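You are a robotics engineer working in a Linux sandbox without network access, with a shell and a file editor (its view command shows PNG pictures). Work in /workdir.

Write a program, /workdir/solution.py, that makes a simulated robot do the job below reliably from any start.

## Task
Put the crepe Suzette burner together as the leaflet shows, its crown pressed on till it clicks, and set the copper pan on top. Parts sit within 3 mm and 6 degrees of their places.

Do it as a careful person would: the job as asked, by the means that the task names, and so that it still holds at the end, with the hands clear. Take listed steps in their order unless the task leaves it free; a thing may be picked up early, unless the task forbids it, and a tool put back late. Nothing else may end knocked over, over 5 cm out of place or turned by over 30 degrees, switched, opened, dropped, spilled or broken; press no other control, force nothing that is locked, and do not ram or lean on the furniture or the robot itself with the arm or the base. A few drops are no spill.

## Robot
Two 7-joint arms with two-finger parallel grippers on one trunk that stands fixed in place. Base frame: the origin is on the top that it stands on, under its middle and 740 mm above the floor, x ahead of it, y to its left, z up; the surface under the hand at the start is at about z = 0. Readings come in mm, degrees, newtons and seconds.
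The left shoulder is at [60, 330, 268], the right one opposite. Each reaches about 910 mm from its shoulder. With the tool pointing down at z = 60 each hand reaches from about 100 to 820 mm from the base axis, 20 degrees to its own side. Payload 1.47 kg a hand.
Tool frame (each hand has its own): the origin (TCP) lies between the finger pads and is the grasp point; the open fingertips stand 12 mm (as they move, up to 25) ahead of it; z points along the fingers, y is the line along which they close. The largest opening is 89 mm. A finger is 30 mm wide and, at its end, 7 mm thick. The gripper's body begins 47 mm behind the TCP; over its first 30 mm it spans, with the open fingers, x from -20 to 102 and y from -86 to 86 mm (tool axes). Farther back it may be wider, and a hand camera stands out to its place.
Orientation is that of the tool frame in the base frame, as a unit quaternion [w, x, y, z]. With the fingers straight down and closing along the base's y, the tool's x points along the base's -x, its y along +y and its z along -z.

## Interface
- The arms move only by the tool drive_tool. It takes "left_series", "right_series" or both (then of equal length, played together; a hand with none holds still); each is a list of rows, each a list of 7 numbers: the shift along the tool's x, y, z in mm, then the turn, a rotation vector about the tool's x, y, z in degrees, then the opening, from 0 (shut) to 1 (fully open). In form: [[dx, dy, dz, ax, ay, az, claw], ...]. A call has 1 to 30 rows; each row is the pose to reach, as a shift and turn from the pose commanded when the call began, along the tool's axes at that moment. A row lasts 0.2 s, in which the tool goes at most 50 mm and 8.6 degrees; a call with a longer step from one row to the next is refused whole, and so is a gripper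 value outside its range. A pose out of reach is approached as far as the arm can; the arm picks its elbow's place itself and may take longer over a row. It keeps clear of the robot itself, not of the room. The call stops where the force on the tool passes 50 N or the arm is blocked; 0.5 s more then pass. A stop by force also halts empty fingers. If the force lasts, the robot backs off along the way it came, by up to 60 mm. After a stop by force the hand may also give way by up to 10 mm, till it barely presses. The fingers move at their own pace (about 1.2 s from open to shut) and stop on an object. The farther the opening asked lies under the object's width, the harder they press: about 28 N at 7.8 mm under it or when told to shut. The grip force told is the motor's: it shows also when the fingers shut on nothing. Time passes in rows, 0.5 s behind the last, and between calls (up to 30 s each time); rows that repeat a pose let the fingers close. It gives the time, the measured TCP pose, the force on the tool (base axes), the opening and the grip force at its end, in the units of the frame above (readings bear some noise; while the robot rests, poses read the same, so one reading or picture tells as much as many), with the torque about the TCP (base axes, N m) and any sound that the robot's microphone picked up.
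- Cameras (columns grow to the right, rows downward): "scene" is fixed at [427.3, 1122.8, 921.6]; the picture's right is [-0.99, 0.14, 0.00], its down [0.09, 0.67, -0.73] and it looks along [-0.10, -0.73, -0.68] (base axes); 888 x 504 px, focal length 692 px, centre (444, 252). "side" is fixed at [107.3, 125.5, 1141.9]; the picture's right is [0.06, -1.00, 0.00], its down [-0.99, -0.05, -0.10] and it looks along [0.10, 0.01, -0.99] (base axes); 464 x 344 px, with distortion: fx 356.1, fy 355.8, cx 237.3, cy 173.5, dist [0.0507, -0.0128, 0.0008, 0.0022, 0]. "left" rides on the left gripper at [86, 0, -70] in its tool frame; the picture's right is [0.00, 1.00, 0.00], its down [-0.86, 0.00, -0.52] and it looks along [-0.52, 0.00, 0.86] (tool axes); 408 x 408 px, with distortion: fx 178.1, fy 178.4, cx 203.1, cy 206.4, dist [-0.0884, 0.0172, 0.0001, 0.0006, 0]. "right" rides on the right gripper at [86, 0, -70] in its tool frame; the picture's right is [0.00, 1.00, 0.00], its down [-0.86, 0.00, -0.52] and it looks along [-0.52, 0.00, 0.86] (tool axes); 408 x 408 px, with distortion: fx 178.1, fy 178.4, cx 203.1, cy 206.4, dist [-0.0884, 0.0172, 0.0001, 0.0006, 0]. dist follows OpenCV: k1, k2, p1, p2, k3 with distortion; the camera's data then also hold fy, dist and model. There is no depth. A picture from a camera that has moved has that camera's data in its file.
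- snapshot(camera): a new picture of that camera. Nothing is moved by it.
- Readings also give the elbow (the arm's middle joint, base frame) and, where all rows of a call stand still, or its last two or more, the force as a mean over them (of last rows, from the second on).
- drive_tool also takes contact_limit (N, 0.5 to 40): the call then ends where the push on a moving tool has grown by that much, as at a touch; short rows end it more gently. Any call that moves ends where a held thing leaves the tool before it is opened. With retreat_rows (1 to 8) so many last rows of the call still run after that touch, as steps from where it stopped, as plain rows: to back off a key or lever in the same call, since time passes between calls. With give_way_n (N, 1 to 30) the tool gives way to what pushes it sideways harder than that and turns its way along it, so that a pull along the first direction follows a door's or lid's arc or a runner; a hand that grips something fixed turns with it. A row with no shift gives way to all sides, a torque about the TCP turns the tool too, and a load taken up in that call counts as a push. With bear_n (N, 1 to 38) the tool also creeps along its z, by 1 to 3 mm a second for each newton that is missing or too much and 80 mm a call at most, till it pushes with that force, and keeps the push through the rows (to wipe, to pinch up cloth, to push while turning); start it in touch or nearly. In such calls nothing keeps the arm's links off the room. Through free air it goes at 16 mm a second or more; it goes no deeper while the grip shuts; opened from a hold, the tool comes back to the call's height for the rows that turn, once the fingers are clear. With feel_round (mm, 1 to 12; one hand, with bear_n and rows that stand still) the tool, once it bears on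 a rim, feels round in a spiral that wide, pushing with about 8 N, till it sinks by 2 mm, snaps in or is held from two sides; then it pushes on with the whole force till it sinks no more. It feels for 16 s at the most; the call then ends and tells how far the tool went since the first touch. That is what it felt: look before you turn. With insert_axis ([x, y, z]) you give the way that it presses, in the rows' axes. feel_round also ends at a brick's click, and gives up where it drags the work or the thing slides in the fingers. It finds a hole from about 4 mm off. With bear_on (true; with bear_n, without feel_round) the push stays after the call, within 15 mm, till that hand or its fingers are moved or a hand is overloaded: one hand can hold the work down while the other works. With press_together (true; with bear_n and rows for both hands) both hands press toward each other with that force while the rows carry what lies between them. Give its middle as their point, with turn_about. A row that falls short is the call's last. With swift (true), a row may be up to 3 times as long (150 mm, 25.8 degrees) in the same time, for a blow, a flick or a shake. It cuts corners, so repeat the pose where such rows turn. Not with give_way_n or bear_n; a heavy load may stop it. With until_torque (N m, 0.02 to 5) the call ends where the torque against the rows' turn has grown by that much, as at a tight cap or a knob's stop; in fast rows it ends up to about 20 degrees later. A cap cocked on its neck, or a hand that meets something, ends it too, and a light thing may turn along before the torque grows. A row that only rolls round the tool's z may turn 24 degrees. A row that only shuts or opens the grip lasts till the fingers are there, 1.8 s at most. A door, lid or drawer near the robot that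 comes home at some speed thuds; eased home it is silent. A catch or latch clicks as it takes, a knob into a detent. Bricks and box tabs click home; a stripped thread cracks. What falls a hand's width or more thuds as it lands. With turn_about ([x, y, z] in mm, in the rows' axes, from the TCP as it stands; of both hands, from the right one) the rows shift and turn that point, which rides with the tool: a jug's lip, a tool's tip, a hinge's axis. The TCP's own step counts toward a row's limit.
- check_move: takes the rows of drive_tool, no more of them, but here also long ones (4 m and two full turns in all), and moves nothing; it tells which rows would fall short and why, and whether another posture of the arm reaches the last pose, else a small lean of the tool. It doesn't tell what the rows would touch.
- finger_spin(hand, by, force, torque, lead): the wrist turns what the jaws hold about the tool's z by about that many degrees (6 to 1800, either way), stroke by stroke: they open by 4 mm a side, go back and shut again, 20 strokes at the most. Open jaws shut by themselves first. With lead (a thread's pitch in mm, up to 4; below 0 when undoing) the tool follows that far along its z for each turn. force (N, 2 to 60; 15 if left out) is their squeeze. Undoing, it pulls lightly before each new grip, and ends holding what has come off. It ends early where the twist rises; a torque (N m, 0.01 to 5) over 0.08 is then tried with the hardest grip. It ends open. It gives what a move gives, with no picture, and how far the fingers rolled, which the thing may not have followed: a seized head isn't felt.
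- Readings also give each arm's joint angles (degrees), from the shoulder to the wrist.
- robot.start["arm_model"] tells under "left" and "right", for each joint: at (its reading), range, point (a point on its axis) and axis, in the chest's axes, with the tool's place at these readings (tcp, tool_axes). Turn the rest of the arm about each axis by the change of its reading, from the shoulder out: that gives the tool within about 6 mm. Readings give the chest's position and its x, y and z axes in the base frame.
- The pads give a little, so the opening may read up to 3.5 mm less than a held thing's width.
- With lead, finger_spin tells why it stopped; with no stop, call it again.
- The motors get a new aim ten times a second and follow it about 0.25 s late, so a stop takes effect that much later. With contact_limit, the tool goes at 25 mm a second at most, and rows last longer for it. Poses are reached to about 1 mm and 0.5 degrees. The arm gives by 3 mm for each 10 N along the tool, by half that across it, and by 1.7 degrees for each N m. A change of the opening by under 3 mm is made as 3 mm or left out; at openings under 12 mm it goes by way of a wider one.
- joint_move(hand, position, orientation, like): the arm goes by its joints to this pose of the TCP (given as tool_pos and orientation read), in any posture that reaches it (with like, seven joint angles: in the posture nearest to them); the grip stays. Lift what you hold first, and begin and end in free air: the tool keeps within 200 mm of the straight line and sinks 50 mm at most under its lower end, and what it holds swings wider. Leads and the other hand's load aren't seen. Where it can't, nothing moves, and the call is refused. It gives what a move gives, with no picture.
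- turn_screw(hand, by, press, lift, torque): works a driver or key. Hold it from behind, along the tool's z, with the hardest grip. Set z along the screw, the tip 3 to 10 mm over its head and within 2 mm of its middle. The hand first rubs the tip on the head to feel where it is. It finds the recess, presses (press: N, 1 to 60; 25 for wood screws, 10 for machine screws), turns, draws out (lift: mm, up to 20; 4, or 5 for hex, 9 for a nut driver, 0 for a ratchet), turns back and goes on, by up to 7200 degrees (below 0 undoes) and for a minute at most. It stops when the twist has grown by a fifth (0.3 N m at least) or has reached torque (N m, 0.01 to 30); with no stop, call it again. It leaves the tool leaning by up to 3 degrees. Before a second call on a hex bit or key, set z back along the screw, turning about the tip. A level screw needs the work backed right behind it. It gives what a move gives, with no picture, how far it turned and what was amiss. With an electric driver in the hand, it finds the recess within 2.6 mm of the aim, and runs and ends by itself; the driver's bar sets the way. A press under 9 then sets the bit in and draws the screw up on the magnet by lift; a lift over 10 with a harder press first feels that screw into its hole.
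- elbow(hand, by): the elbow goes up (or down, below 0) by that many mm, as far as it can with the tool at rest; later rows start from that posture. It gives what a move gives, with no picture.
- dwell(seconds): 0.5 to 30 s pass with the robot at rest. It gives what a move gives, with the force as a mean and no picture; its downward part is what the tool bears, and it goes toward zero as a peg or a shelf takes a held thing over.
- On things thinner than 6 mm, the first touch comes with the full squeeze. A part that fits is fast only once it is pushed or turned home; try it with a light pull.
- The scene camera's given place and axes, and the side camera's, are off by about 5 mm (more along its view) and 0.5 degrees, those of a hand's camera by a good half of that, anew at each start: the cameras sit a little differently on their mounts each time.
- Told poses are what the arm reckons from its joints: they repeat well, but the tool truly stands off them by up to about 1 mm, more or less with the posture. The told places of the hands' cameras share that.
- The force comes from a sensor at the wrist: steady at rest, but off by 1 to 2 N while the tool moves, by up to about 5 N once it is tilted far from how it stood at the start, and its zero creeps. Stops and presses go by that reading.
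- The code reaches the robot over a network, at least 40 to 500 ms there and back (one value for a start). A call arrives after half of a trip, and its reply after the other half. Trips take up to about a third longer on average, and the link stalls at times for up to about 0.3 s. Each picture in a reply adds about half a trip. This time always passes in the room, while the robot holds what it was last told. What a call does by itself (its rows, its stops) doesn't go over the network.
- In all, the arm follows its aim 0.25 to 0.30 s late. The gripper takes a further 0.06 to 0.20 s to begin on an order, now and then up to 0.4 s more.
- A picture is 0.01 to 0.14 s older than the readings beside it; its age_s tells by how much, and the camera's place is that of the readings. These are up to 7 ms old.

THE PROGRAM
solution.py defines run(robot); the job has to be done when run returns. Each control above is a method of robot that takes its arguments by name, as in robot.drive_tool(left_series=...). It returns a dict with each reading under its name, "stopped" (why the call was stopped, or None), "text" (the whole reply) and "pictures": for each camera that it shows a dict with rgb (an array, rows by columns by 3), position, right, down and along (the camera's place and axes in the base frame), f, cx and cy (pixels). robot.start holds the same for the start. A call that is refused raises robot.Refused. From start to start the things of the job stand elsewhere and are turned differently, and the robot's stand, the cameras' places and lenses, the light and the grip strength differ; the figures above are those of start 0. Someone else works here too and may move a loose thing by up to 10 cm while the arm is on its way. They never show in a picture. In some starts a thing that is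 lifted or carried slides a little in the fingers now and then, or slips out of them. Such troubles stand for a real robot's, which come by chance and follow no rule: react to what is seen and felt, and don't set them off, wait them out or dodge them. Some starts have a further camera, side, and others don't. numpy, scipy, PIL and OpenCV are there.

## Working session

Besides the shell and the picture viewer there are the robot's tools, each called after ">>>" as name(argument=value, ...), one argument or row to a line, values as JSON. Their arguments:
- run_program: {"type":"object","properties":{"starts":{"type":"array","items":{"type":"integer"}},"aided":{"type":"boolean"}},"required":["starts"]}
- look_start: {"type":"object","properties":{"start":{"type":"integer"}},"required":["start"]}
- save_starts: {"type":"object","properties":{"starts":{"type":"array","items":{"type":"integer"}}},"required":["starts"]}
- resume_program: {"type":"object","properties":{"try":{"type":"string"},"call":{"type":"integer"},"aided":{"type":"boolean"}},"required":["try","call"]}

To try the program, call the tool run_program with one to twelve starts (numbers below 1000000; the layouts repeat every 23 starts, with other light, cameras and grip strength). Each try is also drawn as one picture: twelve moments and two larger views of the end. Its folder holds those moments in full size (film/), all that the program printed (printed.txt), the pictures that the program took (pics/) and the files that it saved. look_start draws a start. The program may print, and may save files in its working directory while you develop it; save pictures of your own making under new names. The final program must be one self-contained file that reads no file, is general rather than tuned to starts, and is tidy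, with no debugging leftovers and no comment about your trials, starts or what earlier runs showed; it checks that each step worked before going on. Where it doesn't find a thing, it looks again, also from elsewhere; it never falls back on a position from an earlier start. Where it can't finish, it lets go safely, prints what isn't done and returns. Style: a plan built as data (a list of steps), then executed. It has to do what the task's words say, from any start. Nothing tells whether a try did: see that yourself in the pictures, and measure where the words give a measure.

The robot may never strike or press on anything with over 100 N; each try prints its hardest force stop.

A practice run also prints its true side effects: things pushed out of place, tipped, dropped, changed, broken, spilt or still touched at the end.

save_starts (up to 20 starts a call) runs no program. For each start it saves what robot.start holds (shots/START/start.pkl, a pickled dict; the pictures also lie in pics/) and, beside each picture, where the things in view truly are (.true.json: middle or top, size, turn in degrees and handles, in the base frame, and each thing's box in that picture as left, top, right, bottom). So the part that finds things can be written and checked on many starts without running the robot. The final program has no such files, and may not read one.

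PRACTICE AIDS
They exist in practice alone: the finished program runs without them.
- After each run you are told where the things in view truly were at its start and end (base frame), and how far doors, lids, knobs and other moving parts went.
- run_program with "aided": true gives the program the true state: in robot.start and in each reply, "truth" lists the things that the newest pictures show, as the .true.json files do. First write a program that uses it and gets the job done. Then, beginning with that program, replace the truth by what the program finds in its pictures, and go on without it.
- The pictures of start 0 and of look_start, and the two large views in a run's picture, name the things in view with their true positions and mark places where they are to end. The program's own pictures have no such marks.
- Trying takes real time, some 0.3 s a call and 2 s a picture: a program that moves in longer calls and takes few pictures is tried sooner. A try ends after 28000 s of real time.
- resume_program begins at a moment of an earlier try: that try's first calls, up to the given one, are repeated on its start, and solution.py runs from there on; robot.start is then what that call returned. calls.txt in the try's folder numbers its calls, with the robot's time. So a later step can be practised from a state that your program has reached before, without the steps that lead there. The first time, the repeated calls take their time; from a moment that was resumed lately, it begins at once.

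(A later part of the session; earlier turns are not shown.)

```bash
cd /workdir && cat src/c_parts.py
```

```text
# ----------------------------------------------------------------------------
# The things on the table. Each has its own frame, with z = 0 under its foot.
# ----------------------------------------------------------------------------

EDGE_STEP = 2.0
EDGE, DARK, WARM, INK = "edge", "dark", "warm", "ink"


def circle(radius, z, x=0.0, y=0.0, arc=(0, 360)):
    """Edge samples: rows of a point and the edge's direction there."""
    count = round(np.radians(arc[1] - arc[0]) * radius / EDGE_STEP)
    angle = np.radians(arc[0] + (np.arange(count) + 0.5) / count * (arc[1] - arc[0]))
    cos, sin = np.cos(angle), np.sin(angle)
    return np.c_[x + radius * cos, y + radius * sin, z + 0 * angle, -sin, cos, 0 * angle]


def line(start, end, step=EDGE_STEP):
    span = np.subtract(end, start, dtype=float)
    count = max(2, round(length(span) / step))
    share = np.arange(1, count + 1)[:, None] / (count + 1)
    return np.c_[start + share * span, np.tile(span / length(span), (count, 1))]


def rings(radii, z, x=0.0, y=0.0):
    return np.vstack([circle(radius, z, x, y) for radius in radii])


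def stripes(x0, x1, ys, z):
    return np.vstack([line((x0, y, z), (x1, y, z)) for y in ys])


def plate(outline, half):
    """The edges of a plate with this outline in x and z."""
    sides = [line((a[0], y, a[1]), (b[0], y, b[1])) for a, b in zip(outline, outline[1:]) for y in (-half, half)]
    corners = [line((x, -half, z), (x, half, z), 1.0) for x, z in dict.fromkeys(outline)]
    return np.vstack(sides + corners)


def box(x0, x1, half, z0, z1):
    return plate([(x0, z0), (x0, z1), (x1, z1), (x1, z0), (x0, z0)], half)


def moved(pose, edges):
    return np.c_[carry(pose, edges[:, :3]), edges[:, 3:] @ pose[:3, :3].T]


@dataclass
class Grasp:
    tool: np.ndarray    # the tool's pose in the part's frame
    width: float
    opening: float
    cost: float
    inset: float = 0.0  # so much of the way in and out goes along the fingers

    @property
    def release(self):
        return min(self.opening, self.width + 12)

    def balls(self, gap):
        """The gripper's bulk at the grasp and on its way there along the fingers."""
        balls = gripper_balls(gap)
        return np.vstack([balls, balls - (0, 0, self.inset, 0)]) if self.inset else balls


def pinches(place, width, opening, tilts=(0, 15, -15, 30, -30, 45, -45), cost=0.0):
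    """Grasps whose fingertips reach down to `place` and close along its y, upright or leaning."""
    grasps = []
    for tilt in tilts:
        lean = np.sin(np.radians(tilt))
        tool = place @ shift(z=(15 - 20 * abs(lean)) * abs(lean)) @ turn(Y, tilt) @ turn(Z, 180) @ FINGERS_DOWN
        tool = tool @ shift(-20 * lean, 0, -finger_reach(width))
        grasps.append(Grasp(tool, width, opening, cost + abs(tilt) / 12 + (tilt < 0)))
    return grasps


@dataclass(eq=False)
class Shape:
    name: str
    edges: np.ndarray
    solid: Callable      # solid(x, y, z) is true inside the thing
    bulk: list           # blocks that enclose it
    marks: list = ()     # (kind, level samples, weight): what it is known by from afar
    drums: list = ()     # upright cylinders as blocks, whose outline depends on the view
    period: float = 360  # it is the same after a turn by so much; 0 if it is round
    grasps: list = ()
    lookalikes: list = ()  # poses in which it looks nearly the same

    def outline(self, eye):
        """Its edges for an eye at this place in its frame."""
        edges = [self.edges]
        for drum in self.drums:
            towards = carry(inverse(drum.pose), eye)[:2]
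            if length(towards) > drum.radius:
                aside = np.degrees(np.arccos(drum.radius / length(towards)))
                side = line((drum.radius + 0.01, 0, 0), (drum.radius + 0.01, 0, drum.height))
                edges += [moved(drum.pose @ turn(Z, heading(towards) + way * aside), side) for way in (-1, 1)]
        return np.vstack(edges)


def joined(members):
    """One shape made of several (shape, pose); the first gives it its name."""
    def solid(*coordinates):
        points = np.stack(coordinates, -1)
        return np.any([shape.solid(*np.moveaxis(carry(inverse(pose), points), -1, 0)) for shape, pose in members], 0)

    return replace(members[0][0], solid=solid,
                   edges=np.vstack([moved(pose, shape.edges) for shape, pose in members]),
                   drums=[drum.placed(pose) for shape, pose in members for drum in shape.drums])


def base_shape():
    """The post with its notch stands towards -y."""
    post = [plate([(x * 14.5, 16), (x * 9.6, 71.8)], 7.35) for x in (-1, 1)]
    post.append(plate([(-4.55, 64.8), (4.55, 64.8)], 7.35))
    steps = [circle(*step) for step in ((84.8, 1.8), (84.8, 12), (80.9, 16), (56.1, 16), (53.4, 24),
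                                        (31.1, 24), (31.1, 32.2), (27.3, 32.2))]

    def solid(x, y, z):
        r = np.hypot(x, y)
        body = z < np.interp(r, [53.4, 56, 56.05, 80.9, 84.7, 84.75], [24, 22, 16, 16, 12, -99])
        top = np.interp(abs(x), [4.55, 7.6, 9.6, 14.5, 14.6], [64.8, 71.8, 71.8, 16, -99])
        return (z > 1.8) & (body | between(r, 27.3, 31.1) & (z < 32.2) | between(y, -69.8, -55.1) & (z < top))

    return Shape(
        "burner base", np.vstack(steps + [moved(shift(0, -62.45), np.vstack(post))]), solid,
        bulk=[Block(shift(), 16, 85), Block(shift(), 24, 56), Block(shift(), 32, 31, bore=26),
              Block(shift(0, -62.5), 72, half_x=12, half_y=7.5)],
        marks=[(EDGE, circle(84.8, 10), 0.3), (DARK, rings((45, 75), 16), 0.3), (WARM, circle(29, 32), 0.2),
               (WARM, rings((3, 6), 62, 0, -62), 0.1), (WARM, rings((3, 6), 32, 0, -62), 0.1)])


def cup_shape():
    def solid(x, y, z):
        r = np.hypot(x, y)
        return (r < 25) & between(z, 0, np.where(r > 21.85, 36, 4))

    return Shape(
        "fuel cup", np.vstack([rings((25, 21.85), 36), circle(25, 0), circle(21.85, 4)]), solid,
        bulk=[Block(shift(), 36, 25)],
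        marks=[(EDGE, circle(25, 36), 0.4), (EDGE, circle(21.85, 36), 0.6), (EDGE, circle(23, 3), 0.3),
               (WARM, rings((5, 12, 19), 36), -1.0)],
        drums=[Block(shift(z=2), 33, 25)], period=0, grasps=pinches(shift(z=12), 50, 70))


def wick_shape():
    def solid(x, y, z):
        return between(z, 0, np.interp(np.hypot(x, y), [5.2, 6.95, 7, 20.9, 21], [54, 51, 26, 26, -99]))

    return Shape(
        "wick block", np.vstack([rings((21, 7), 26), circle(21, 1.5), circle(5.2, 54)]), solid,
        bulk=[Block(shift(), 26, 21), Block(shift(), 54, 7)],
        marks=[(EDGE, circle(21, 26), 0.5), (EDGE, circle(21, 3), 0.3), (WARM, rings((2, 4), 36), 0.25),
               (WARM, rings((2, 4), 46), 0.25), (WARM, rings((17, 26), 26), -0.5)],
        drums=[Block(shift(z=3), 22, 21), Block(shift(z=27), 24, 7)],
        period=0, grasps=pinches(shift(z=35), 14, 34))


def crown_shape():
    def solid(x, y, z):
        return between(np.hypot(x, y), 7.8, 29) & between(z, 0, 14)

    return Shape(
        "burner crown", np.vstack([rings((29, 7.8), 14), circle(29, 0)]), solid,
        bulk=[Block(shift(), 14, 29)],
        marks=[(EDGE, circle(29, 14), 0.5), (EDGE, circle(7.8, 14), 0.15), (WARM, rings((13, 19, 25), 14), 0.45),
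               (WARM, rings((39, 45), 14), -0.6)],
        drums=[Block(shift(z=1), 12, 29)], period=0, grasps=pinches(shift(z=2.5), 58, 78))


def regulator_shape():
    """The disc lies at the origin and the arm runs along x."""
    edges = [circle(25, z, arc=(10, 350)) for z in (0, 3.1)] + [stripes(26, 83, (-3.7, 3.7), z) for z in (0, 3.1)]
    edges += [circle(2.54, 3.1, *(spin(Z, angle) @ (18.57, 0, 0))[:2]) for angle in range(0, 360, 30)]
    edges += [rings((11.57, 7.64), 11), circle(11.57, 3.1), box(84.1, 119.7, 7.7, 0, 14)]

    def solid(x, y, z):
        r = np.hypot(x, y)
        return ((between(r, 7.64, 25) | between(x, 20, 90) & (abs(y) < 3.7)) & between(z, 0, 3.1)
                | between(r, 7.64, 11.57) & between(z, 0, 11)
                | between(x, 84.1, 119.7) & (abs(y) < 7.7) & between(z, 0, 14))

    grasps = pinches(upright(100, 0, 3, 180), 16, 36) + pinches(upright(100, 0, 3, 0), 16, 36, cost=4)
    for yaw in (0, 45, 135, 180, 225, 315):
        grasps += pinches(upright(0, 0, 4.8, yaw), 23.1, 40, cost=4)
    return Shape(
        "flame regulator", np.vstack(edges), solid,
        bulk=[Block(shift(), 3, 25), Block(shift(), 11, 11.6), Block(shift(55), 3, half_x=35, half_y=4),
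              Block(shift(102), 14, half_x=18, half_y=7.7)],
        marks=[(EDGE, circle(25, 3), 0.35), (EDGE, stripes(28, 82, (-3.7, 3.7), 3), 0.3),
               (EDGE, stripes(86, 118, (-8.5, 8.5), 10), 0.2), (DARK, stripes(88, 116, (-4, 0, 4), 10), 0.4),
               (DARK, stripes(70, 135, (-24, 24), 10), -0.4), (WARM, rings((12, 20), 3), -0.4)],
        grasps=grasps)


NOTCHES = (90, -30, 210)


def guard_shape():
    """The window faces -y, as the base's post does."""
    edges = []
    for radius in (57, 60):
        front = -np.sqrt(radius**2 - 15**2)
        edges += [circle(radius, 0, arc=(-73, 253)), circle(radius, 62, arc=(-103, -77))]
        edges += [line((x, front, 0), (x, front, 62)) for x in (-15, 15)]
        edges += [circle(radius, 84, arc=(angle + 5, angle + 115)) for angle in NOTCHES]
    notch = moved(shift(0, -58.33), plate([(-4.5, 84), (-4.5, 70), (4.5, 70), (4.5, 84)], 1.5))
    edges += [moved(turn(Z, angle + 90), notch) for angle in NOTCHES]

    def solid(x, y, z):
        in_notch = (abs(wrap(np.degrees(np.arctan2(y, x)) - 90, 120)) < 4.55) & (z > 70)
        in_window = (abs(x) < 15) & (y < 0) & (z < 62)
        return between(np.hypot(x, y), 57, 60) & between(z, 0, 84) & ~in_notch & ~in_window

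    grasps = [grasp for angle in NOTCHES for offset in (30, 60, 90) for way in (90, -90)
              for grasp in pinches(turn(Z, angle + offset) @ upright(57.7, 0, 60, way), 5, 26, (0, 15, -15))]
    return Shape(
        "wind guard", np.vstack(edges), solid,
        bulk=[Block(shift(), 84, 60, bore=57)],
        marks=[(EDGE, rings((56.5, 60.5), 84), 0.5), (WARM, circle(58.5, 76), 0.35), (WARM, circle(58.5, 32), 0.35)],
        drums=[Block(shift(z=2), 81, 60)], grasps=grasps, lookalikes=[turn(Z, 120), turn(Z, 240)])


def support_shape():
    """The slot that straddles the guard's wall lies at the origin, the tall tip towards x."""
    outline = [(-14.6, 0), (-14.6, 16), (-34.6, 30.3), (-34.6, 42.2), (17.5, 42.2), (22.5, 49),
               (29, 49), (29, 32.3), (14.6, 16), (14.6, 0)]

    def solid(x, y, z):
        top = np.interp(x, [17.5, 22.5], [42.2, 49])
        bottom = np.interp(x, [-34.6, -14.6, -14.5, 14.5, 14.6, 29], [30.3, 16, 0, 0, 16, 32.3])
        return (abs(y) < 3.95) & between(x, -34.6, 29) & between(z, bottom, top)

    grasps = pinches(upright(21, 0, 24, 180), 8, 22) + pinches(upright(-22, 0, 25, 0), 8, 22, cost=0.5)
    grasps += [grasp for yaw in (0, 180) for grasp in pinches(upright(0, 0, 33, yaw), 8, 22, cost=4)]
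    return Shape(
        "pan support", plate(outline, 4), solid,
        bulk=[Block(shift(-3, 0, 16), 30, half_x=32, half_y=4), Block(shift(), 16, half_x=15, half_y=4)],
        grasps=grasps, lookalikes=[shift(-5) @ turn(Z, 180)])


SLOTS = [shift(0, y, 4) for y in (-45, 0, 45)]


def rack_shape():
    def solid(x, y, z):
        return (abs(x) < 30) & (abs(y) < 65) & between(z, 0, 16)

    edges = box(-30, 30, 65, 0, 16)
    return Shape(
        "slotted block", edges, solid,
        bulk=[Block(shift(), 16, half_x=30, half_y=65)],
        marks=[(EDGE, edges[edges[:, Z] == 16], 0.6), (WARM, stripes(-26, 26, (-59, -22, 22, 59), 16), 0.6),
               (WARM, stripes(-26, 26, (-80, 80), 16), -0.3), (DARK, stripes(-24, 24, (-45, 0, 45), 38), 0.2),
               (DARK, stripes(-60, 60, (-90, 90), 16), -0.2)],
        period=180)


def pan_shape():
    """The bowl lies at the origin and the handle runs along x."""
    handle = [(91, 23), (112, 35), (200, 43), (200, 34.6), (112, 26.6), (95, 17)]

    def solid(x, y, z):
        r = np.hypot(x, y)
        return ((r < 89.8) & between(z - np.interp(r, [69, 89.8], [2, 27]), -3, -0.2)
                | (abs(y) < 7.4) & between(x, 89, 200)
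                & between(z - np.interp(x, [91, 112, 200], [23, 35, 43]), -8.4, 0))

    on_wall = shift(76, 0, 9.8) @ turn(Y, 39.8)
    grasps = [replace(grasp, inset=34) for angle in range(20, 341, 16) for way in (90, -90) for grasp in
              pinches(turn(Z, angle) @ on_wall @ turn(Z, way), 3, 12, [0], 3 - 3 * np.cos(np.radians(angle)))]
    return Shape(
        "copper pan", np.vstack([circle(89.8, 27), circle(69, 2), plate(handle, 7.4)]), solid,
        bulk=[Block(shift(), 28, 90), Block(shift(145, 0, 20), 24, half_x=55, half_y=7.4)],
        marks=[(EDGE, circle(89.8, 26), 0.45), (EDGE, circle(69, 3), 0.3),
               (WARM, stripes(105, 195, (-3, 3), 36), 0.35)],
        grasps=grasps)


def leaflet_shape():
    """A board that leans back towards y, with three rows of drawings on it and a wall behind it."""
    sheet = shift(0, -94) @ turn(X, 62.5)

    def printed(middles, half, up):
        return moved(sheet, np.vstack([line((x - half, up, 0), (x + half, up, 0), 4) for x in middles]))

    def solid(x, y, z):
        return (abs(x) < 210) & (y < 45) & between(z, 0, (y + 93) * 1.9)

    rules = [printed([0], 205, up) for up in (0, 90, 178, 265, 297)]
    columns = [moved(sheet, line((x, 92, 0), (x, 265, 0), 4)) for x in (-210, -100, 0, 100, 210)]
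    wall = Block(shift(0, 610), 2000, half_x=3000, half_y=500)
    odds_and_ends = Block(shift(0, 50), 140, half_x=3000, half_y=70, least=8)
    drawings, paper = (-150, -50, 50, 145), (-100, 0, 100)
    return Shape(
        "leaflet", np.vstack(rules + columns), solid,
        bulk=[Block(sheet @ shift(0, 150, -100), 102, half_x=212, half_y=152), wall, odds_and_ends],
        marks=[(INK, printed(drawings, 22, 195), 0.35), (INK, printed(paper, 12, 228), -0.3),
               (INK, printed(drawings, 20, 114), 0.35), (INK, printed(paper, 16, 114), -0.35),
               (INK, printed((-117, 82), 20, 40), 0.3), (INK, printed((-178, -45, 0, 25), 18, 40), -0.35)])


BASE, CUP, WICK, CROWN, REGULATOR = base_shape(), cup_shape(), wick_shape(), crown_shape(), regulator_shape()
GUARD, SUPPORT, RACK, PAN = guard_shape(), support_shape(), rack_shape(), pan_shape()
LEAFLET = leaflet_shape()
```

```bash
cd /workdir && cat src/d_vision.py
```

```text
# ----------------------------------------------------------------------------
# Seeing: things are picked out on charts of the table, then fitted by their edges
# ----------------------------------------------------------------------------

FAR = 1e5


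def edge_tensor(image, blur):
    """The products of the colour gradients, as three channels."""
    smooth = cv2.GaussianBlur(image, (0, 0), blur)
    dx, dy = (cv2.Sobel(smooth, -1, *order, scale=0.125) for order in ((1, 0), (0, 1)))
    return np.dstack([(dx * dx).mean(2), (dx * dy).mean(2), (dy * dy).mean(2)])


def sample(image, places, how=cv2.INTER_LINEAR):
    return cv2.remap(image, places.astype(np.float32), None, how)


def edge_field(tensor, faint, spread):
    """Thinned edges as two channels, the cosine and sine of twice their direction."""
    doubled = tensor[..., 2] - tensor[..., 0] - 2j * tensor[..., 1]
    strength = np.sqrt(abs(doubled))
    across = np.exp(0.5j * np.angle(-doubled))
    places, step = np.dstack(np.indices(strength.shape)[::-1]), np.dstack([across.real, across.imag])
    crest = (strength >= sample(strength, places + step)) & (strength > sample(strength, places - step))
    field = crest * doubled / (abs(doubled) + faint**2)
    field = cv2.GaussianBlur(np.dstack([field.real, field.imag]).astype(np.float32), (0, 0), spread)
    return field * (2.3 * spread)


def doubled_direction(directions):
    x, y = np.moveaxis(directions, -1, 0)[:2]
    return np.stack([x * x - y * y, 2 * x * y], -1) / (x * x + y * y + 1e-12)[..., None]


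def gripper_solid(gap):
    def solid(x, y, z):
        back, aside = finger_reach(gap) + 2 - z, abs(y) - gap / 2
        finger = (abs(x) < 17) & between(back, 0, 90) & between(aside, -1, np.interp(back, [25, 60], [11, 44]))
        links = (abs(x) < 17) & (back > 48) & between(aside, -14, 0)
        return finger | links | (abs(x) < 30) & (abs(y) < 62) & between(z, -140, -38)
    return solid


def camera_pose(picture):
    axes = Rotation.from_matrix(np.c_[picture["right"], picture["down"], picture["along"]])
    return frame(picture["position"], axes.as_matrix())


class View:
    """One picture, with its camera and with the parts of the robot that are in its way."""

    def __init__(self, picture, mount, robot_balls, tool=None, gap=FULL_GAP):
        self.rgb = picture["rgb"].astype(np.float32)
        self.told = camera_pose(picture)
        self.pose = self.told @ mount
        self.focal = np.array([picture["f"], picture.get("fy", picture["f"])])
        self.centre = np.array([picture["cx"], picture["cy"]])
        self.distortion = picture.get("dist", np.zeros(5))
        self.tool = tool
        self.screens = [] if tool is None else [(tool, gripper_solid(gap))]
        self.depth = self.clear_depth(robot_balls)
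        if tool is not None:
            robot_balls = np.vstack([robot_balls, placed_balls(tool, gripper_balls(gap)[:-3])])
        self.open = np.float32(self.clear_depth(robot_balls) == FAR)
        doubled = cv2.resize(self.rgb, None, fx=2, fy=2, interpolation=cv2.INTER_CUBIC)
        self.tensor = edge_tensor(doubled, 1.0) * 4

    @cached_property
    def fields(self):
        """Edges blurred widely and narrowly, at twice the picture's size."""
        return [edge_field(self.tensor, 3.0, spread) for spread in (5.0, 2.0)]

    @cached_property
    def lit(self):
        """How far each pixel's surroundings are bright enough for edges to show."""
        grey = cv2.blur(self.rgb.mean(2), (3, 3))
        brightest = cv2.dilate(grey, np.ones((5, 5))) / np.percentile(grey[self.open > 0], 85)
        return np.clip((brightest - 0.12) / 0.16, 0.1, 1).astype(np.float32)

    @cached_property
    def tints(self):
        """How dark and how warm in colour each pixel is beside the table."""
        pixels = self.rgb[self.open > 0]
        low, high = np.percentile(pixels.sum(1), (55, 92))
        table = np.median(pixels[between(pixels.sum(1), low - 1, high + 1)], 0)
        relative = (cv2.GaussianBlur(self.rgb, (0, 0), 0.6) + 6) / (table + 6)
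        warm = np.clip((np.log(relative[..., 0] / relative[..., 2]) - 0.25) / 0.3, 0, 1)
        return {DARK: np.clip((0.62 - relative.mean(2)) / 0.2, 0, 1) * (1 - warm), WARM: warm}

    def pixels(self, points):
        """Where points, given in the camera's frame, lie in the picture."""
        flat = np.clip(points[..., :2] / np.maximum(points[..., 2:], 1), -2.5, 2.5)
        k1, k2, p1, p2, k3 = self.distortion
        r2 = (flat**2).sum(-1, keepdims=True)
        bent = flat * (1 + r2 * (k1 + r2 * (k2 + r2 * k3)) + 2 * (flat @ (p2, p1))[..., None]) + r2 * (p2, p1)
        return bent * self.focal + self.centre

    def project(self, poses, edges):
        """The pixels of edge samples, and the step in pixels from one sample to the next."""
        axes = np.swapaxes(poses[..., :3, :3], -1, -2)
        points = edges[:, :3] @ axes + poses[..., None, :3, 3]
        pixels = self.pixels(points)
        return pixels, (self.pixels(points + 0.1 * EDGE_STEP * edges[:, 3:] @ axes) - pixels) * 10

    def clear_depth(self, balls):
        """How far each pixel sees before it meets one of these balls."""
        depth = np.full(self.rgb.shape[:2], FAR, np.float32)
        centres = carry(inverse(self.pose), balls[:, :3])
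        around = circle(6, 0)[:, :3] / 6
        for index in np.argsort(-length(centres)):
            centre, radius = centres[index], balls[index, 3]
            if centre[Z] > 0.7 * radius:
                rim = self.pixels(around @ np.linalg.svd(centre[None])[2][::-1] * radius + centre)
                cv2.fillConvexPoly(depth, cv2.convexHull(rim.round().astype(np.int32)), length(centre))
        return np.pad(depth[3:-3, 3:-3], 3)

    def visible(self, shape, pose, screens):
        """The edges of a shape at this pose that neither it nor anything else hides."""
        eye = self.pose[:3, 3]
        edges = shape.outline(carry(inverse(pose), eye))
        pixels, steps = self.project(inverse(self.pose) @ pose, edges)
        in_front = length(carry(pose, edges[:, :3]) - eye) < sample(self.depth, pixels[None], cv2.INTER_NEAREST)[0]
        edges = edges[in_front & (length(steps) > 0.15)]
        for place, solid in [(pose, shape.solid), *self.screens, *screens]:
            points = carry(inverse(place) @ pose, edges[:, :3])
            rays = carry(inverse(place), eye) - points
            reach = length(rays)[:, None]
            share = np.minimum(np.linspace(1.5, min(reach.max(initial=2), 330), 170) / reach, 1)
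            inside = solid(*(points.T[..., None] + rays.T[..., None] * share).astype(np.float32))
            edges = edges[~inside.any(1)]
        return edges

    def seek(self, pixels, normals, reach):
        """How far along each normal the picture has an edge, and how distinct it is."""
        offsets = np.arange(-reach, reach + 0.01, 0.25)
        places = (pixels[:, None] + offsets[:, None] * normals[:, None]) * 2 + 0.5
        xx, xy, yy = np.moveaxis(sample(self.tensor, places, cv2.INTER_CUBIC), -1, 0)
        a, b = normals[:, :1], normals[:, 1:]
        across = np.sqrt(np.maximum(xx * a * a + 2 * xy * a * b + yy * b * b, 0))
        along = np.sqrt(np.maximum(xx + yy - across**2, 0))[:, 1:-1]
        before, here, after = across[:, :-2], across[:, 1:-1], across[:, 2:]
        crest = (here > before) & (here >= after) & (here > 2.5) & (here > 2 * along)
        merit = crest * np.sqrt(here) * np.exp(-2 * (offsets[1:-1] / reach) ** 2)
        best = np.arange(len(pixels)), merit.argmax(1)
        bend = np.minimum(before[best] - 2 * here[best] + after[best], -1e-6)
        between_samples = np.clip(0.125 * (before[best] - after[best]) / bend, -0.25, 0.25)
        return offsets[1:-1][best[1]] + between_samples, crest[best] * np.minimum(here[best] / 10, 1)


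def adjust(sights, seen_from, spread, reaches=(3, 2, 1.5, 1.25)):
    """Fit some numbers so that edges meet the pictures; also tell how much of each sight then does.

    A sight is a view with the edges that show in it. seen_from(view, numbers) gives their pose
    in that camera, and spread how far from zero the numbers may be expected.
    """
    numbers, nudges = np.zeros(len(spread)), np.eye(len(spread)) * 0.01
    for reach in reaches:
        rows = []
        for view, edges in sights:
            poses = np.array([seen_from(view, numbers + nudge) for nudge in [0, *nudges]])
            pixels, steps = view.project(poses, edges)
            normals = steps[0, :, ::-1] * (1, -1) / length(steps[0])[:, None]
            offsets, distinct = view.seek(pixels[0], normals, reach)
            slopes = ((pixels[1:] - pixels[0]) * normals).sum(-1).T / 0.01
            extent = np.minimum(length(steps[0]) / 2, 1) * sample(view.lit, pixels[:1])[0]
            rows.append((slopes, offsets, distinct, extent))
        slopes, offsets, distinct, _ = map(np.concatenate, zip(*rows))
        worth = np.concatenate([extent / (1 + extent.sum() / 60) for *_, extent in rows])
        change, prior = np.zeros(len(spread)), np.diag(1 / np.square(spread))
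        for _ in range(5):
            weights = worth * distinct / (0.2 + (offsets - slopes @ change) ** 2 * (1.6 / reach) ** 2)
            weighted = slopes.T * weights
            change = np.linalg.solve(weighted @ slopes + prior, weighted @ offsets - prior @ numbers)
        numbers = numbers + change
    tallies = [(extent @ ((distinct > 0) & (abs(offsets - slopes @ change) < 0.6)), extent.sum())
               for slopes, offsets, distinct, extent in rows]
    return numbers, np.array(tallies)


def agreement(sights, poses, sharp):
    """How well the edges of the sights lie on edges in the pictures, for each of many poses."""
    total, extent = np.zeros(len(poses)), 10.0
    for view, edges in sights:
        pixels, steps = view.project(inverse(view.pose) @ poses, edges[::1 + len(edges) // 300])
        field = sample(view.fields[sharp], pixels * 2 + 0.5)
        weights = np.minimum(length(steps[0]) / 2, 1)
        total += np.minimum((field * doubled_direction(steps)).sum(-1), 1) @ weights
        extent += weights.sum()
    return total / extent


@dataclass
class Fit:
    pose: np.ndarray
    score: float   # the share of its visible edges that the pictures bear out
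    extent: float  # how much of its edges is visible, in pairs of pixels


def sights_of(shape, pose, views, screens):
    sights = [(view, view.visible(shape, pose, screens)) for view in views]
    return [sight for sight in sights if len(sight[1]) > 3]


def fit(shape, pose, views, spread, screens=(), pivot=None, hunt=True):
    """Fit a shape's pose. It may be off by about `spread`, a twist about the pivot frame."""
    pivot = pose if pivot is None else pivot
    spread = np.maximum(spread, 0.01)
    local = inverse(pivot) @ pose
    sights = sights_of(shape, pose, views, screens)
    if sights and hunt:
        best, chance = np.zeros(6), np.random.default_rng(0)
        for scale, sharp in ((1, 0), (0.5, 0), (0.3, 1), (0.12, 1)):
            twists = best + np.vstack([np.zeros(6), chance.normal(0, scale * spread, (300, 6))])
            merit = agreement(sights, pivot @ from_twist(twists) @ local, sharp)
            best = twists[(merit - 0.004 * length(twists / spread) ** 2).argmax()]
        local = from_twist(best) @ local
        sights = sights_of(shape, pivot @ local, views, screens)
    if not sights:
        return Fit(pose, 0.0, 0.0)
    twist, tallies = adjust(sights, lambda view, twist: inverse(view.pose) @ pivot @ from_twist(twist) @ local,
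                            spread, (2, 1.5, 1.25, 1.25))
    matched, extent = tallies.sum(0)
    return Fit(pivot @ from_twist(twist) @ local, matched / (extent + 3), extent)


def plainest(fits):
    """The first of some ever freer fits that is about as good as the best."""
    best = max(found.score for found in fits)
    return next(found for found in fits if found.score > best - 0.06 - 7 / (found.extent + 20))


def best_turn(shape, pose, views, screens):
    """The pose, turned about its own upright to where the shape's edges agree best."""
    coarse = [pose @ turn(Z, yaw) for yaw in range(0, 360, 30)]
    fine = frame(np.zeros((15, 3)), spin(Z, np.arange(-14, 15, 2)))
    merits = [agreement(sights_of(shape, middle, views, screens), middle @ fine, 0) for middle in coarse]
    i, j = np.unravel_index(np.argmax(merits), np.shape(merits))
    return coarse[i] @ fine[j]


def mounting(shape, views, poses, screens):
    """How a hand's camera truly sits, from the poses that one thing seemed to have in its views."""
    spread = np.array([3, 3, 3, 0.4, 0.4, 0.4, 8, 8, 0.5, 0.1, 0.1, 4])
    sights = [(view, view.visible(shape, pose, screens)) for view, pose in zip(views, poses)]

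    def seen_from(view, numbers):
        return inverse(view.told @ from_twist(numbers[:6])) @ stand @ from_twist(numbers[6:])

    def misfit(numbers):
        return np.concatenate([numbers / spread] + [
            np.subtract(*view.project(np.array([seen_from(view, numbers), inverse(view.pose) @ pose]),
                                      edges[::10])[0]).ravel() for (view, edges), pose in zip(sights, poses)])

    stand = upright(*poses[-1][:2, 3], 0, yaw_of(poses[-1]))
    rough = least_squares(misfit, np.zeros(12)).x
    rest, tallies = adjust(sights, lambda view, numbers: seen_from(view, rough + numbers), spread)
    return from_twist((rough + rest)[:6]), stand @ from_twist((rough + rest)[6:]), min(np.divide(*tallies.T))


class Chart:
    """What some views show of a stretch of the table, mapped from above at any height."""

    def __init__(self, views, low, high, cell=2.0):
        self.views, self.cell, self.spectra = views, cell, {}
        counts = [next_fast_len(int(span / cell)) for span in np.subtract(high, low)]
        self.places = np.dstack(np.indices(counts[::-1])[::-1]) * cell + low

    def spectrum(self, kind, z):
        """The evidence for edges or for a tint at this height, ready for correlating."""
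        if (kind, z) not in self.spectra:
            total, weights = 0, 0.01
            for view in self.views:
                points = carry(inverse(view.pose), np.dstack([self.places, np.full(self.places.shape[:2], z)]))
                pixels = view.pixels(points)
                footprint = (length(points) / view.focal[0]) ** 2 * length(points) / abs(view.pose[Z, 3] - z)
                weight = sample(view.open, pixels) / footprint
                if kind == EDGE:
                    tensor = edge_tensor(sample(view.rgb, pixels, cv2.INTER_CUBIC), 0.7)
                    evidence = edge_field(tensor, self.cell * 0.8, 1.0) @ np.complex64([1, 1j])
                elif kind == INK:
                    grey = cv2.blur(sample(view.rgb.mean(2), pixels), (3, 3)) + 20
                    paper = cv2.morphologyEx(grey, cv2.MORPH_CLOSE, np.ones((round(100 / self.cell),) * 2))
                    evidence = np.clip((0.88 - grey / paper) / 0.15, 0, 1)
                else:
                    evidence = sample(view.tints[kind], pixels)
                total, weights = total + weight * evidence, weights + weight
            self.spectra[kind, z] = fft2((total / weights).astype(np.complex64))
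        return self.spectra[kind, z]

    def likeness(self, shape, yaw):
        """How much each place looks like the shape's marks, turned by yaw."""
        total = 0
        for kind, samples, weight in shape.marks:
            samples = moved(turn(Z, yaw), samples)
            stencil = np.zeros(self.places.shape[:2], np.complex64)
            columns, rows = np.round(samples[:, :2] / self.cell).astype(int).T
            values = doubled_direction(samples[:, 3:]) @ (1, 1j) if kind == EDGE else 1
            np.add.at(stencil, (rows, columns), values * weight / len(samples))
            total = total + self.spectrum(kind, round(samples[0, Z])) * fft2(stencil).conj()
        return ifft2(total).real

    def candidates(self, shape, allowed, count):
        """The likeliest poses of a shape among the allowed places, with their likeness."""
        best, best_yaw = np.full(allowed.shape, -1.0), np.zeros(allowed.shape)
        for yaw in np.arange(0, shape.period, 4.5) if shape.period and shape is not GUARD else [0]:
            likeness = self.likeness(shape, yaw)
            best_yaw[likeness > best] = yaw
            best = np.maximum(best, likeness)
        best, found = np.where(allowed, best, -1), []
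        for _ in range(count):
            peak = np.unravel_index(best.argmax(), best.shape)
            found.append((upright(*self.places[peak], 0, best_yaw[peak]), best[peak]))
            best[length(self.places - self.places[peak]) < 20] = -1
        return found
```

```bash
cd /workdir && cat src/e_reach.py src/f_hand.py src/g_cell.py
```

```text
# ----------------------------------------------------------------------------
# Choosing how an arm takes a part and sets it down
# ----------------------------------------------------------------------------

@dataclass
class Stance:
    cost: float
    tool: np.ndarray    # the tool's pose at the foot of an upright stroke
    joints: np.ndarray  # the posture at its top


def crowding(clearance):
    return np.where(clearance < 3, np.inf, (np.maximum(22 - clearance, 0) / 8) ** 2)


def stance(arm, tool, rise, balls, room, limit=np.inf, like=None):
    """The best way to work an upright stroke that ends at this pose, if one costs less than limit."""
    options = arm.postures(tool)
    costs = arm.strain(options)
    if like is not None:
        costs = costs + length((options - like) * JOINT_WEIGHT) / 60
    order = np.argsort(costs)[:120:3]
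    order = order[costs[order] < limit]
    if not len(order):
        return None
    costs = costs[order] + crowding(arm.clearance(options[order], balls, room))
    if costs.min() >= limit:
        return None
    stroke = [options[order[costs.argmin()]]]
    for height in np.linspace(0, rise, 4)[1:]:
        joints = arm.nearest(shift(z=height) @ tool, stroke[-1])
        if joints is None or abs(joints - stroke[-1]).max() > 28:
            return None
        stroke.append(joints)
    stroke = np.array(stroke)
    cost = max(costs.min(), (arm.strain(stroke) + crowding(arm.clearance(stroke, balls, room))).max())
    return Stance(cost, tool, stroke[-1]) if cost < limit else None


def best_stance(arm, tools, rise, balls, room, limit=np.inf, like=None):
    best = None
    for tool in tools if limit > 0 else ():
        best = stance(arm, tool, rise, balls, room, best.cost if best else limit, like) or best
    return best


def turns_of(shape, pose):
    """All the poses that come to the same for this shape."""
    return [pose @ turn(Z, yaw) for yaw in np.arange(0, 360, shape.period or 15)]


# ----------------------------------------------------------------------------
# The hands
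# ----------------------------------------------------------------------------

class Trouble(Exception):
    """Something did not go as it should have."""


class Lost(Trouble):
    """A thing is not where it was thought to be."""

    def __init__(self, thing):
        super().__init__(f"the {thing.shape.name} is not where it was")
        self.thing = thing


class Thing:
    """A shape that stands on the table or rides on a bearer: another thing or a hand."""

    def __init__(self, shape, pose, bearer=None):
        self.shape, self.bearer = shape, bearer
        self.pose = pose
        self.fitted = False

    @property
    def pose(self):
        return self.bearer.pose @ self.local if self.bearer else self.local

    @pose.setter
    def pose(self, pose):
        self.local = inverse(self.bearer.pose) @ pose if self.bearer else pose

    def ride_on(self, bearer):
        pose, self.bearer = self.pose, bearer
        self.pose = pose


class Hand:
    """One arm with its gripper, as the robot's controls move it."""

    def __init__(self, robot, name):
        self.robot, self.name = robot, name
        self.arm = Arm(name, robot.start)
        self.mount = None
        self.load, self.load_gap = None, 0.0
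        self.opening = FULL_GAP
        self.free_height = 0.0   # the height at which it last left the free air
        self.heard = ""
        self.play = np.eye(4)
        self.read(robot.start)

    @property
    def pose(self):
        return self.reading @ self.play

    def read(self, reply):
        w, *vector = reply[f"{self.name}_orientation"]
        self.reading = frame(reply[f"{self.name}_tool_pos"], Rotation.from_quat([*vector, w]).as_matrix())
        self.joints = np.array(reply[f"{self.name}_joint angles"])
        self.gap = reply[f"{self.name}_finger_gap"]
        self.heard += reply.get("heard") or ""

    def follow_camera(self, picture):
        """Reckon the tool's pose from its camera's, which takes in the joints' play."""
        self.play = inverse(self.reading) @ camera_pose(picture) @ inverse(CAMERA)

    def command(self, control, **arguments):
        """Call one of the robot's controls. Gives the reason why it was stopped, if it was."""
        reply = control(**arguments)
        self.read(reply)
        if self.load and (self.gap < self.load_gap / 2 or "left the tool" in (reply["stopped"] or "")):
            thing, self.load = self.load, None
            thing.ride_on(None)
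            raise Lost(thing)
        return reply["stopped"]

    def balls(self):
        """Balls in the tool frame that cover the gripper and its load."""
        if not self.load:
            return gripper_balls(self.gap)
        points = carry(self.load.local, self.load.shape.edges[::5, :3])
        return np.vstack([gripper_balls(self.gap), np.c_[points, np.full(len(points), 3)]])

    def glide(self, target, pace=20.0, **options):
        """Move the tool straight to a pose, by `pace` mm a row."""
        twist = to_twist(inverse(self.pose) @ target)
        count = int(np.clip(np.ceil(max(length(twist[:3]) / pace, length(twist[3:]) / 5)), 1, 29))
        rows = [[*(twist * min(row / count, 1)).tolist(), self.opening / FULL_GAP] for row in range(1, count + 2)]
        self.command(self.robot.drive_tool, **{f"{self.name}_series": rows}, **options)

    def rise(self, height):
        self.glide(shift(z=height) @ self.pose, 12 if self.load else 20)

    def withdraw(self):
        """Go straight back up into the free air."""
        if self.pose[Z, 3] < self.free_height - 5:
            self.rise(self.free_height - self.pose[Z, 3])

    def grip(self, opening):
        self.opening = opening
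        self.glide(self.pose)

    def swing(self, goal):
        """Go straight through joint space to a posture, in legs that the controller accepts."""
        poses = self.arm.tool(np.linspace(self.joints, goal, 21))
        places = poses[:, :3, 3]
        bow = length(places - np.linspace(places[0], places[-1], 21)).max()
        if bow < 100 and places[:, Z].min() > places[[0, -1], Z].min() - 30:
            *vector, w = Rotation.from_matrix(poses[-1, :3, :3]).as_quat().tolist()
            try:
                stopped = self.command(self.robot.joint_move, hand=self.name, position=places[-1].tolist(),
                                       orientation=[w, *vector], like=goal.tolist())
            except self.robot.Refused as refusal:
                if abs(goal - self.joints).max() < 15:
                    raise Trouble(f"the {self.name} arm cannot go on: {refusal}") from None
            else:
                if stopped:
                    raise Trouble(f"the {self.name} arm was stopped: {stopped}")
                return
        self.swing((self.joints + goal) / 2)
        self.swing(goal)


# ----------------------------------------------------------------------------
# The work cell: what stands where, and how the arms get about and look around in it
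# ----------------------------------------------------------------------------

LOOSE_THINGS = Block(shift(), 85, half_x=3000, half_y=3000)  # the layer in which anything may stand
RESTS = np.array([(azimuth, back, 0, elbow, 0, 180 - back - elbow, 0) for azimuth in (-55, -30, -80, 0, -105, 25)
                  for back, elbow in ((-45, 135), (-20, 115), (-20, 135))], float)
FAIR_COST = 25.0
SURE, LIKELY = 0.33, 0.38   # the least score of a close fit, and the least likeness on a chart


def level(place, turning, height=0.5):
    """The spread of a thing that stands on a level surface."""
    return np.array([place, place, height, 0.1, 0.1, turning])


class Cell:
    def __init__(self, robot):
        self.robot = robot
        self.hands = [Hand(robot, name) for name in ("left", "right")]
        self.things = []
        self.doubted = set()

    def thing(self, shape):
        return next(thing for thing in self.things if thing.shape is shape)

    def other(self, hand):
        return self.hands[hand is self.hands[0]]

    def riders(self, thing):
        return [rider for rider in self.things if rider.bearer is thing]

    # Moving

    def room(self, hand, without=None, close=False):
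        """The blocks that a hand has to keep off, but for the other arm's moving links."""
        other = self.other(hand).arm
        blocks = POLE + other.column + [other.shoulder_room]
        for thing in self.things:
            if thing is not without and thing is not hand.load:
                known = close and BASE in (thing.shape, getattr(thing.bearer, "shape", None))
                blocks += [block.placed(thing.pose, 4 if known else 1) for block in thing.shape.bulk]
        return blocks

    def free_places(self, part):
        """Poses in which a part may be set aside on the table, where both hands reach it."""
        blocks = self.room(self.hands[0], part) + self.hands[0].arm.column
        spots = np.array([(x, y, 10) for x in range(200, 561, 30) for y in range(-300, 301, 30)])
        gaps = np.min([block.distance(spots) for block in blocks], 0)
        merits = np.minimum(gaps, 120) - 0.15 * length(spots - (320, 0, 10))
        poses = [upright(*spots[index, :2], 0, yaw) for index in np.argsort(-merits)[:9:3] for yaw in range(0, 360, 30)]
        return [pose for pose in poses
                if min(block.distance(carry(pose, part.shape.edges[::5, :3])).min() for block in blocks) > 15]

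    @staticmethod
    def arm_blocks(hand, joints):
        centres, radii = hand.arm.balls(joints, gripper_balls(FULL_GAP))
        return [Block(shift(*centre) @ shift(z=-radius), 2 * radius, radius)
                for centre, radius in zip(centres, radii) if radius > 15]

    def air(self, hand):
        """The blocks that bound the free air in which an arm travels."""
        other = self.other(hand)
        return self.room(hand) + [LOOSE_THINGS] + self.arm_blocks(other, other.joints)

    def travel(self, hand, joints):
        """Take an arm through free air to a posture."""
        hand.withdraw()
        path = hand.arm.path(hand.joints, joints, hand.balls(), self.air(hand))
        if path is None:
            raise Trouble(f"there is no way through for the {hand.name} arm")
        hand.free_height = 0.0
        for posture in path:
            hand.swing(posture)
        hand.free_height = hand.pose[Z, 3]

    def rest(self, hand, passing):
        """Where an arm may stay folded up, clear of these postures of the other; None if it does already."""
        rests, balls = np.vstack([hand.joints, RESTS]), gripper_balls(FULL_GAP)
        spare = np.minimum(hand.arm.clearance(rests, balls, self.room(hand) + [LOOSE_THINGS]) + 20, 45)
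        for joints in passing:
            spare = np.minimum(spare, hand.arm.clearance(rests, balls, self.arm_blocks(self.other(hand), joints)))
        spare[0] += 5 if length(RESTS - hand.joints).min() < 20 else -np.inf
        best = np.argmax(spare - 0.3 * np.arange(len(rests)))
        return rests[best] if best else None

    def make_way(self, hand, stances=()):
        """Fold the other arm up, so that this one can take these stances."""
        other = self.other(hand)
        hand.withdraw()
        other.withdraw()
        rest = self.rest(other, [found.joints for found in stances])
        if rest is None:
            return
        if (other.arm.clearance(rest, other.balls(), self.arm_blocks(hand, hand.joints)) < PATH_MARGIN
                or other.arm.path(other.joints, rest, other.balls(), self.air(other)) is None):
            own = self.rest(hand, np.linspace(other.joints, rest, 6))
            if own is not None:
                self.travel(hand, own)
        self.travel(other, rest)

    def outlook(self, hand, tools, limit=FAIR_COST):
        """The best stance in free air among these poses of the tool, if there is any."""
        return best_stance(hand.arm, tools, 0, hand.balls(), self.air(hand), limit, hand.joints)

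    def look_from(self, hand, joints):
        """The view of a hand's camera in this posture, or None if the arm cannot get there."""
        try:
            self.travel(hand, joints)
        except Lost:
            raise
        except Trouble:
            return None
        return self.look(hand.name)

    def look_over(self, hand, place, heights):
        """Views of a place by a hand's camera, from as many sides as there are heights."""
        self.make_way(hand)
        yaws = []
        for height in heights:
            options = {yaw: self.outlook(hand, [
                upright(*place[:2], height, yaw) @ shift(0.2 * height) @ turn(Y, tilt) @ FINGERS_DOWN
                for tilt in (0, 15, -15)], 12) for yaw in range(0, 360, 20)}
            merits = {yaw: abs(wrap(np.subtract(yaws, yaw))).min(initial=120) / 12 - found.cost
                      for yaw, found in options.items() if found}
            for yaw in sorted(merits, key=merits.get, reverse=True)[:3]:
                view = self.look_from(hand, options[yaw].joints)
                if view:
                    yaws.append(yaw)
                    yield view
                    break

    # Looking

    def view(self, camera, picture):
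        balls = [block.balls() for block in POLE + self.hands[0].arm.column + self.hands[1].arm.column]
        carrier = None
        for hand in self.hands:
            covering = np.column_stack(hand.arm.balls(hand.joints, gripper_balls(hand.gap)))
            balls.append(covering[:LOWER_BALLS.start] if hand.name == camera else covering)
            carrier = hand if hand.name == camera else carrier
        if carrier is None:
            return View(picture, np.eye(4), np.vstack(balls))
        carrier.follow_camera(picture)
        mount = np.eye(4) if carrier.mount is None else carrier.mount
        return View(picture, mount, np.vstack(balls), carrier.pose, carrier.gap)

    def look(self, camera):
        return self.view(camera, self.robot.snapshot(camera=camera)["pictures"][camera])

    def screens(self, thing):
        """What stands near enough to hide a thing, apart from its riders."""
        return [(near.pose, near.shape.solid) for near in self.things if near is not thing
                and near.bearer is not thing and length((near.pose - thing.pose)[:3, 3]) < 220]

    def whole(self, thing):
        """The shape of a thing with all that rides on it."""
        riders = [(rider.shape, rider.local) for rider in self.riders(thing)]
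        return joined([(thing.shape, np.eye(4))] + riders) if riders else thing.shape

    def match(self, thing, views, spread):
        """Fit a thing, with its riders, to these views."""
        pose = thing.pose if thing.bearer else upright(*thing.pose[:2, 3], 0, yaw_of(thing.pose))
        spread = np.multiply(spread, (1, 1, 1, 1, 1, bool(thing.shape.period)))
        return fit(self.whole(thing), pose, views, spread, self.screens(thing))

    def measure(self, thing, views, *spreads):
        """Correct a thing's pose by these views, within the first spread that bears it out well."""
        found = plainest([self.match(thing, views, spread) for spread in spreads])
        if found.score < SURE:
            raise Lost(thing)
        thing.pose = found.pose

    def check_around(self, thing, view):
        """Make sure that the neighbours of a thing have not been moved."""
        for near in self.things:
            if (not near.bearer and near.shape is not LEAFLET and near not in self.doubted
                    and near not in (thing, thing.bearer) and length((near.pose - thing.pose)[:2, 3]) < 260):
                found = self.match(near, [view], level(4, 4))
                if found.score < SURE / 2 and found.extent > 80:
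                    self.doubted.add(near)
                    raise Lost(near)

    def pick_out(self, thing, chart, allowed):
        """Look for a thing on a chart, where nothing else stands. Tells whether it was found."""
        points = np.dstack([chart.places, np.full(allowed.shape, 1.0)])
        others = [near for near in self.things if near is not thing and near.bearer is not thing]
        for block in POLE[:1] + [hand.arm.column[0] for hand in self.hands] + [
                replace(block, bore=0).placed(near.pose) for near in others for block in near.shape.bulk]:
            allowed = allowed & (np.maximum(block.distance(points), block.least) > 7)
        pose, likeness = chart.candidates(thing.shape, allowed, 1)[0]
        if likeness < LIKELY:
            return False
        thing.pose = min(turns_of(thing.shape, pose), key=lambda turned: abs(yaw_of(inverse(thing.pose) @ turned)))
        if GUARD in [part.shape for part in [thing] + self.riders(thing)]:
            thing.pose = best_turn(self.whole(thing), thing.pose, chart.views, self.screens(thing))
        thing.pose = self.match(thing, chart.views, level(3, 4)).pose
        return True

    def inspect(self, thing):
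        """Look at a thing from close by, to tell which way round it and its riders stand."""
        place = thing.pose[:3, 3]
        for hand in sorted(self.hands, key=lambda hand: abs(length(place[:2] - hand.arm.shoulder[:2]) - 380)):
            if hand.mount is None:
                self.calibrate(hand)
            views = list(self.look_over(hand, place, (140, 140, 140)))
            if views:
                break
        else:
            raise Trouble(f"no hand can look at the {thing.shape.name}")
        self.measure(thing, views, level(4, 4))
        for part in [thing] + self.riders(thing):
            fits = [fit(part.shape, part.pose @ twin, views, level(1, 1), self.screens(part))
                    for twin in [np.eye(4), *part.shape.lookalikes]]
            part.pose = max(fits, key=lambda found: found.score).pose

    def sweep(self, azimuths):
        """Views of the whole table: from the fixed cameras and from each hand at these bearings."""
        views = []
        for hand in self.hands:
            self.make_way(hand)
            for azimuth in azimuths:
                foot = shift(*hand.arm.shoulder[:2])
                found = self.outlook(hand, [
                    foot @ turn(Z, -hand.arm.side * (azimuth + more)) @ upright(reach, 0, 330) @ turn(Y, -8)
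                    @ turn(Z, 180) @ FINGERS_DOWN for more, reach in ((0, 330), (0, 260), (-15, 260), (15, 260))])
                views.append(found and self.look_from(hand, found.joints))
        self.make_way(self.hands[0])
        views += [self.look(camera) for camera in self.robot.start["pictures"] if camera in ("scene", "side")]
        return [view for view in views if view]

    def table_chart(self, views):
        chart = Chart(views, (-300, -950), (950, 950), 2.5)
        return chart, between(chart.places[..., X], -150, 800) & (abs(chart.places[..., Y]) < 800)

    def find_again(self, thing):
        """Find a thing that has gone from its place, and which way round it stands."""
        thing = thing.bearer or thing
        self.search(thing)
        if thing.shape in (GUARD, RACK):
            self.inspect(thing)

    def search(self, thing):
        """Look for a thing near its last place first, then all over the table."""
        was = thing.pose[:3, 3]
        for hand in sorted(self.hands, key=lambda hand: (not hand.load, length(hand.pose[:3, 3] - was))):
            views = []
            for view in self.look_over(hand, was, (240, 240, 300)):
                views.append(view)
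                chart = Chart(views, was[:2] - 330, was[:2] + 330)
                if len(views) > 1 and self.pick_out(thing, chart, length(chart.places - was[:2]) < 150):
                    return
        if not self.pick_out(thing, *self.table_chart(self.sweep((95, 50, 0, -45)))):
            raise Trouble(f"the {thing.shape.name} is nowhere to be seen")

    def calibrate(self, hand):
        """Find out how a hand's camera sits on it, by looking at one thing from several sides."""
        def awkwardness(thing):
            distance = length(thing.pose[:2, 3] - hand.arm.shoulder[:2])
            return abs(distance - 340) - 130 * (thing.shape is BASE)

        standing = [thing for thing in self.things if thing.shape in (BASE, GUARD, RACK, CROWN, REGULATOR)]
        for thing in sorted((thing for thing in standing if not thing.bearer), key=awkwardness):
            views, poses = [], []
            lowest = 135 + 50 * any(rider.shape is GUARD for rider in self.riders(thing))
            for view in self.look_over(hand, thing.pose[:3, 3], np.add(lowest, (80, 0, 0, 80, 0))):
                seen = self.match(thing, [view], (5, 5, 4, 0.5, 0.5, 3))
                if seen.score < SURE:
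                    raise Lost(thing)
                views.append(view)
                poses.append(seen.pose)
            if len(views) > 3:
                mount, pose, score = mounting(self.whole(thing), views, poses, self.screens(thing))
                if score < SURE:
                    raise Lost(thing)
                hand.mount, thing.pose = mount, pose
                return
        raise Trouble(f"the {hand.name} hand cannot look at anything from enough sides")
```

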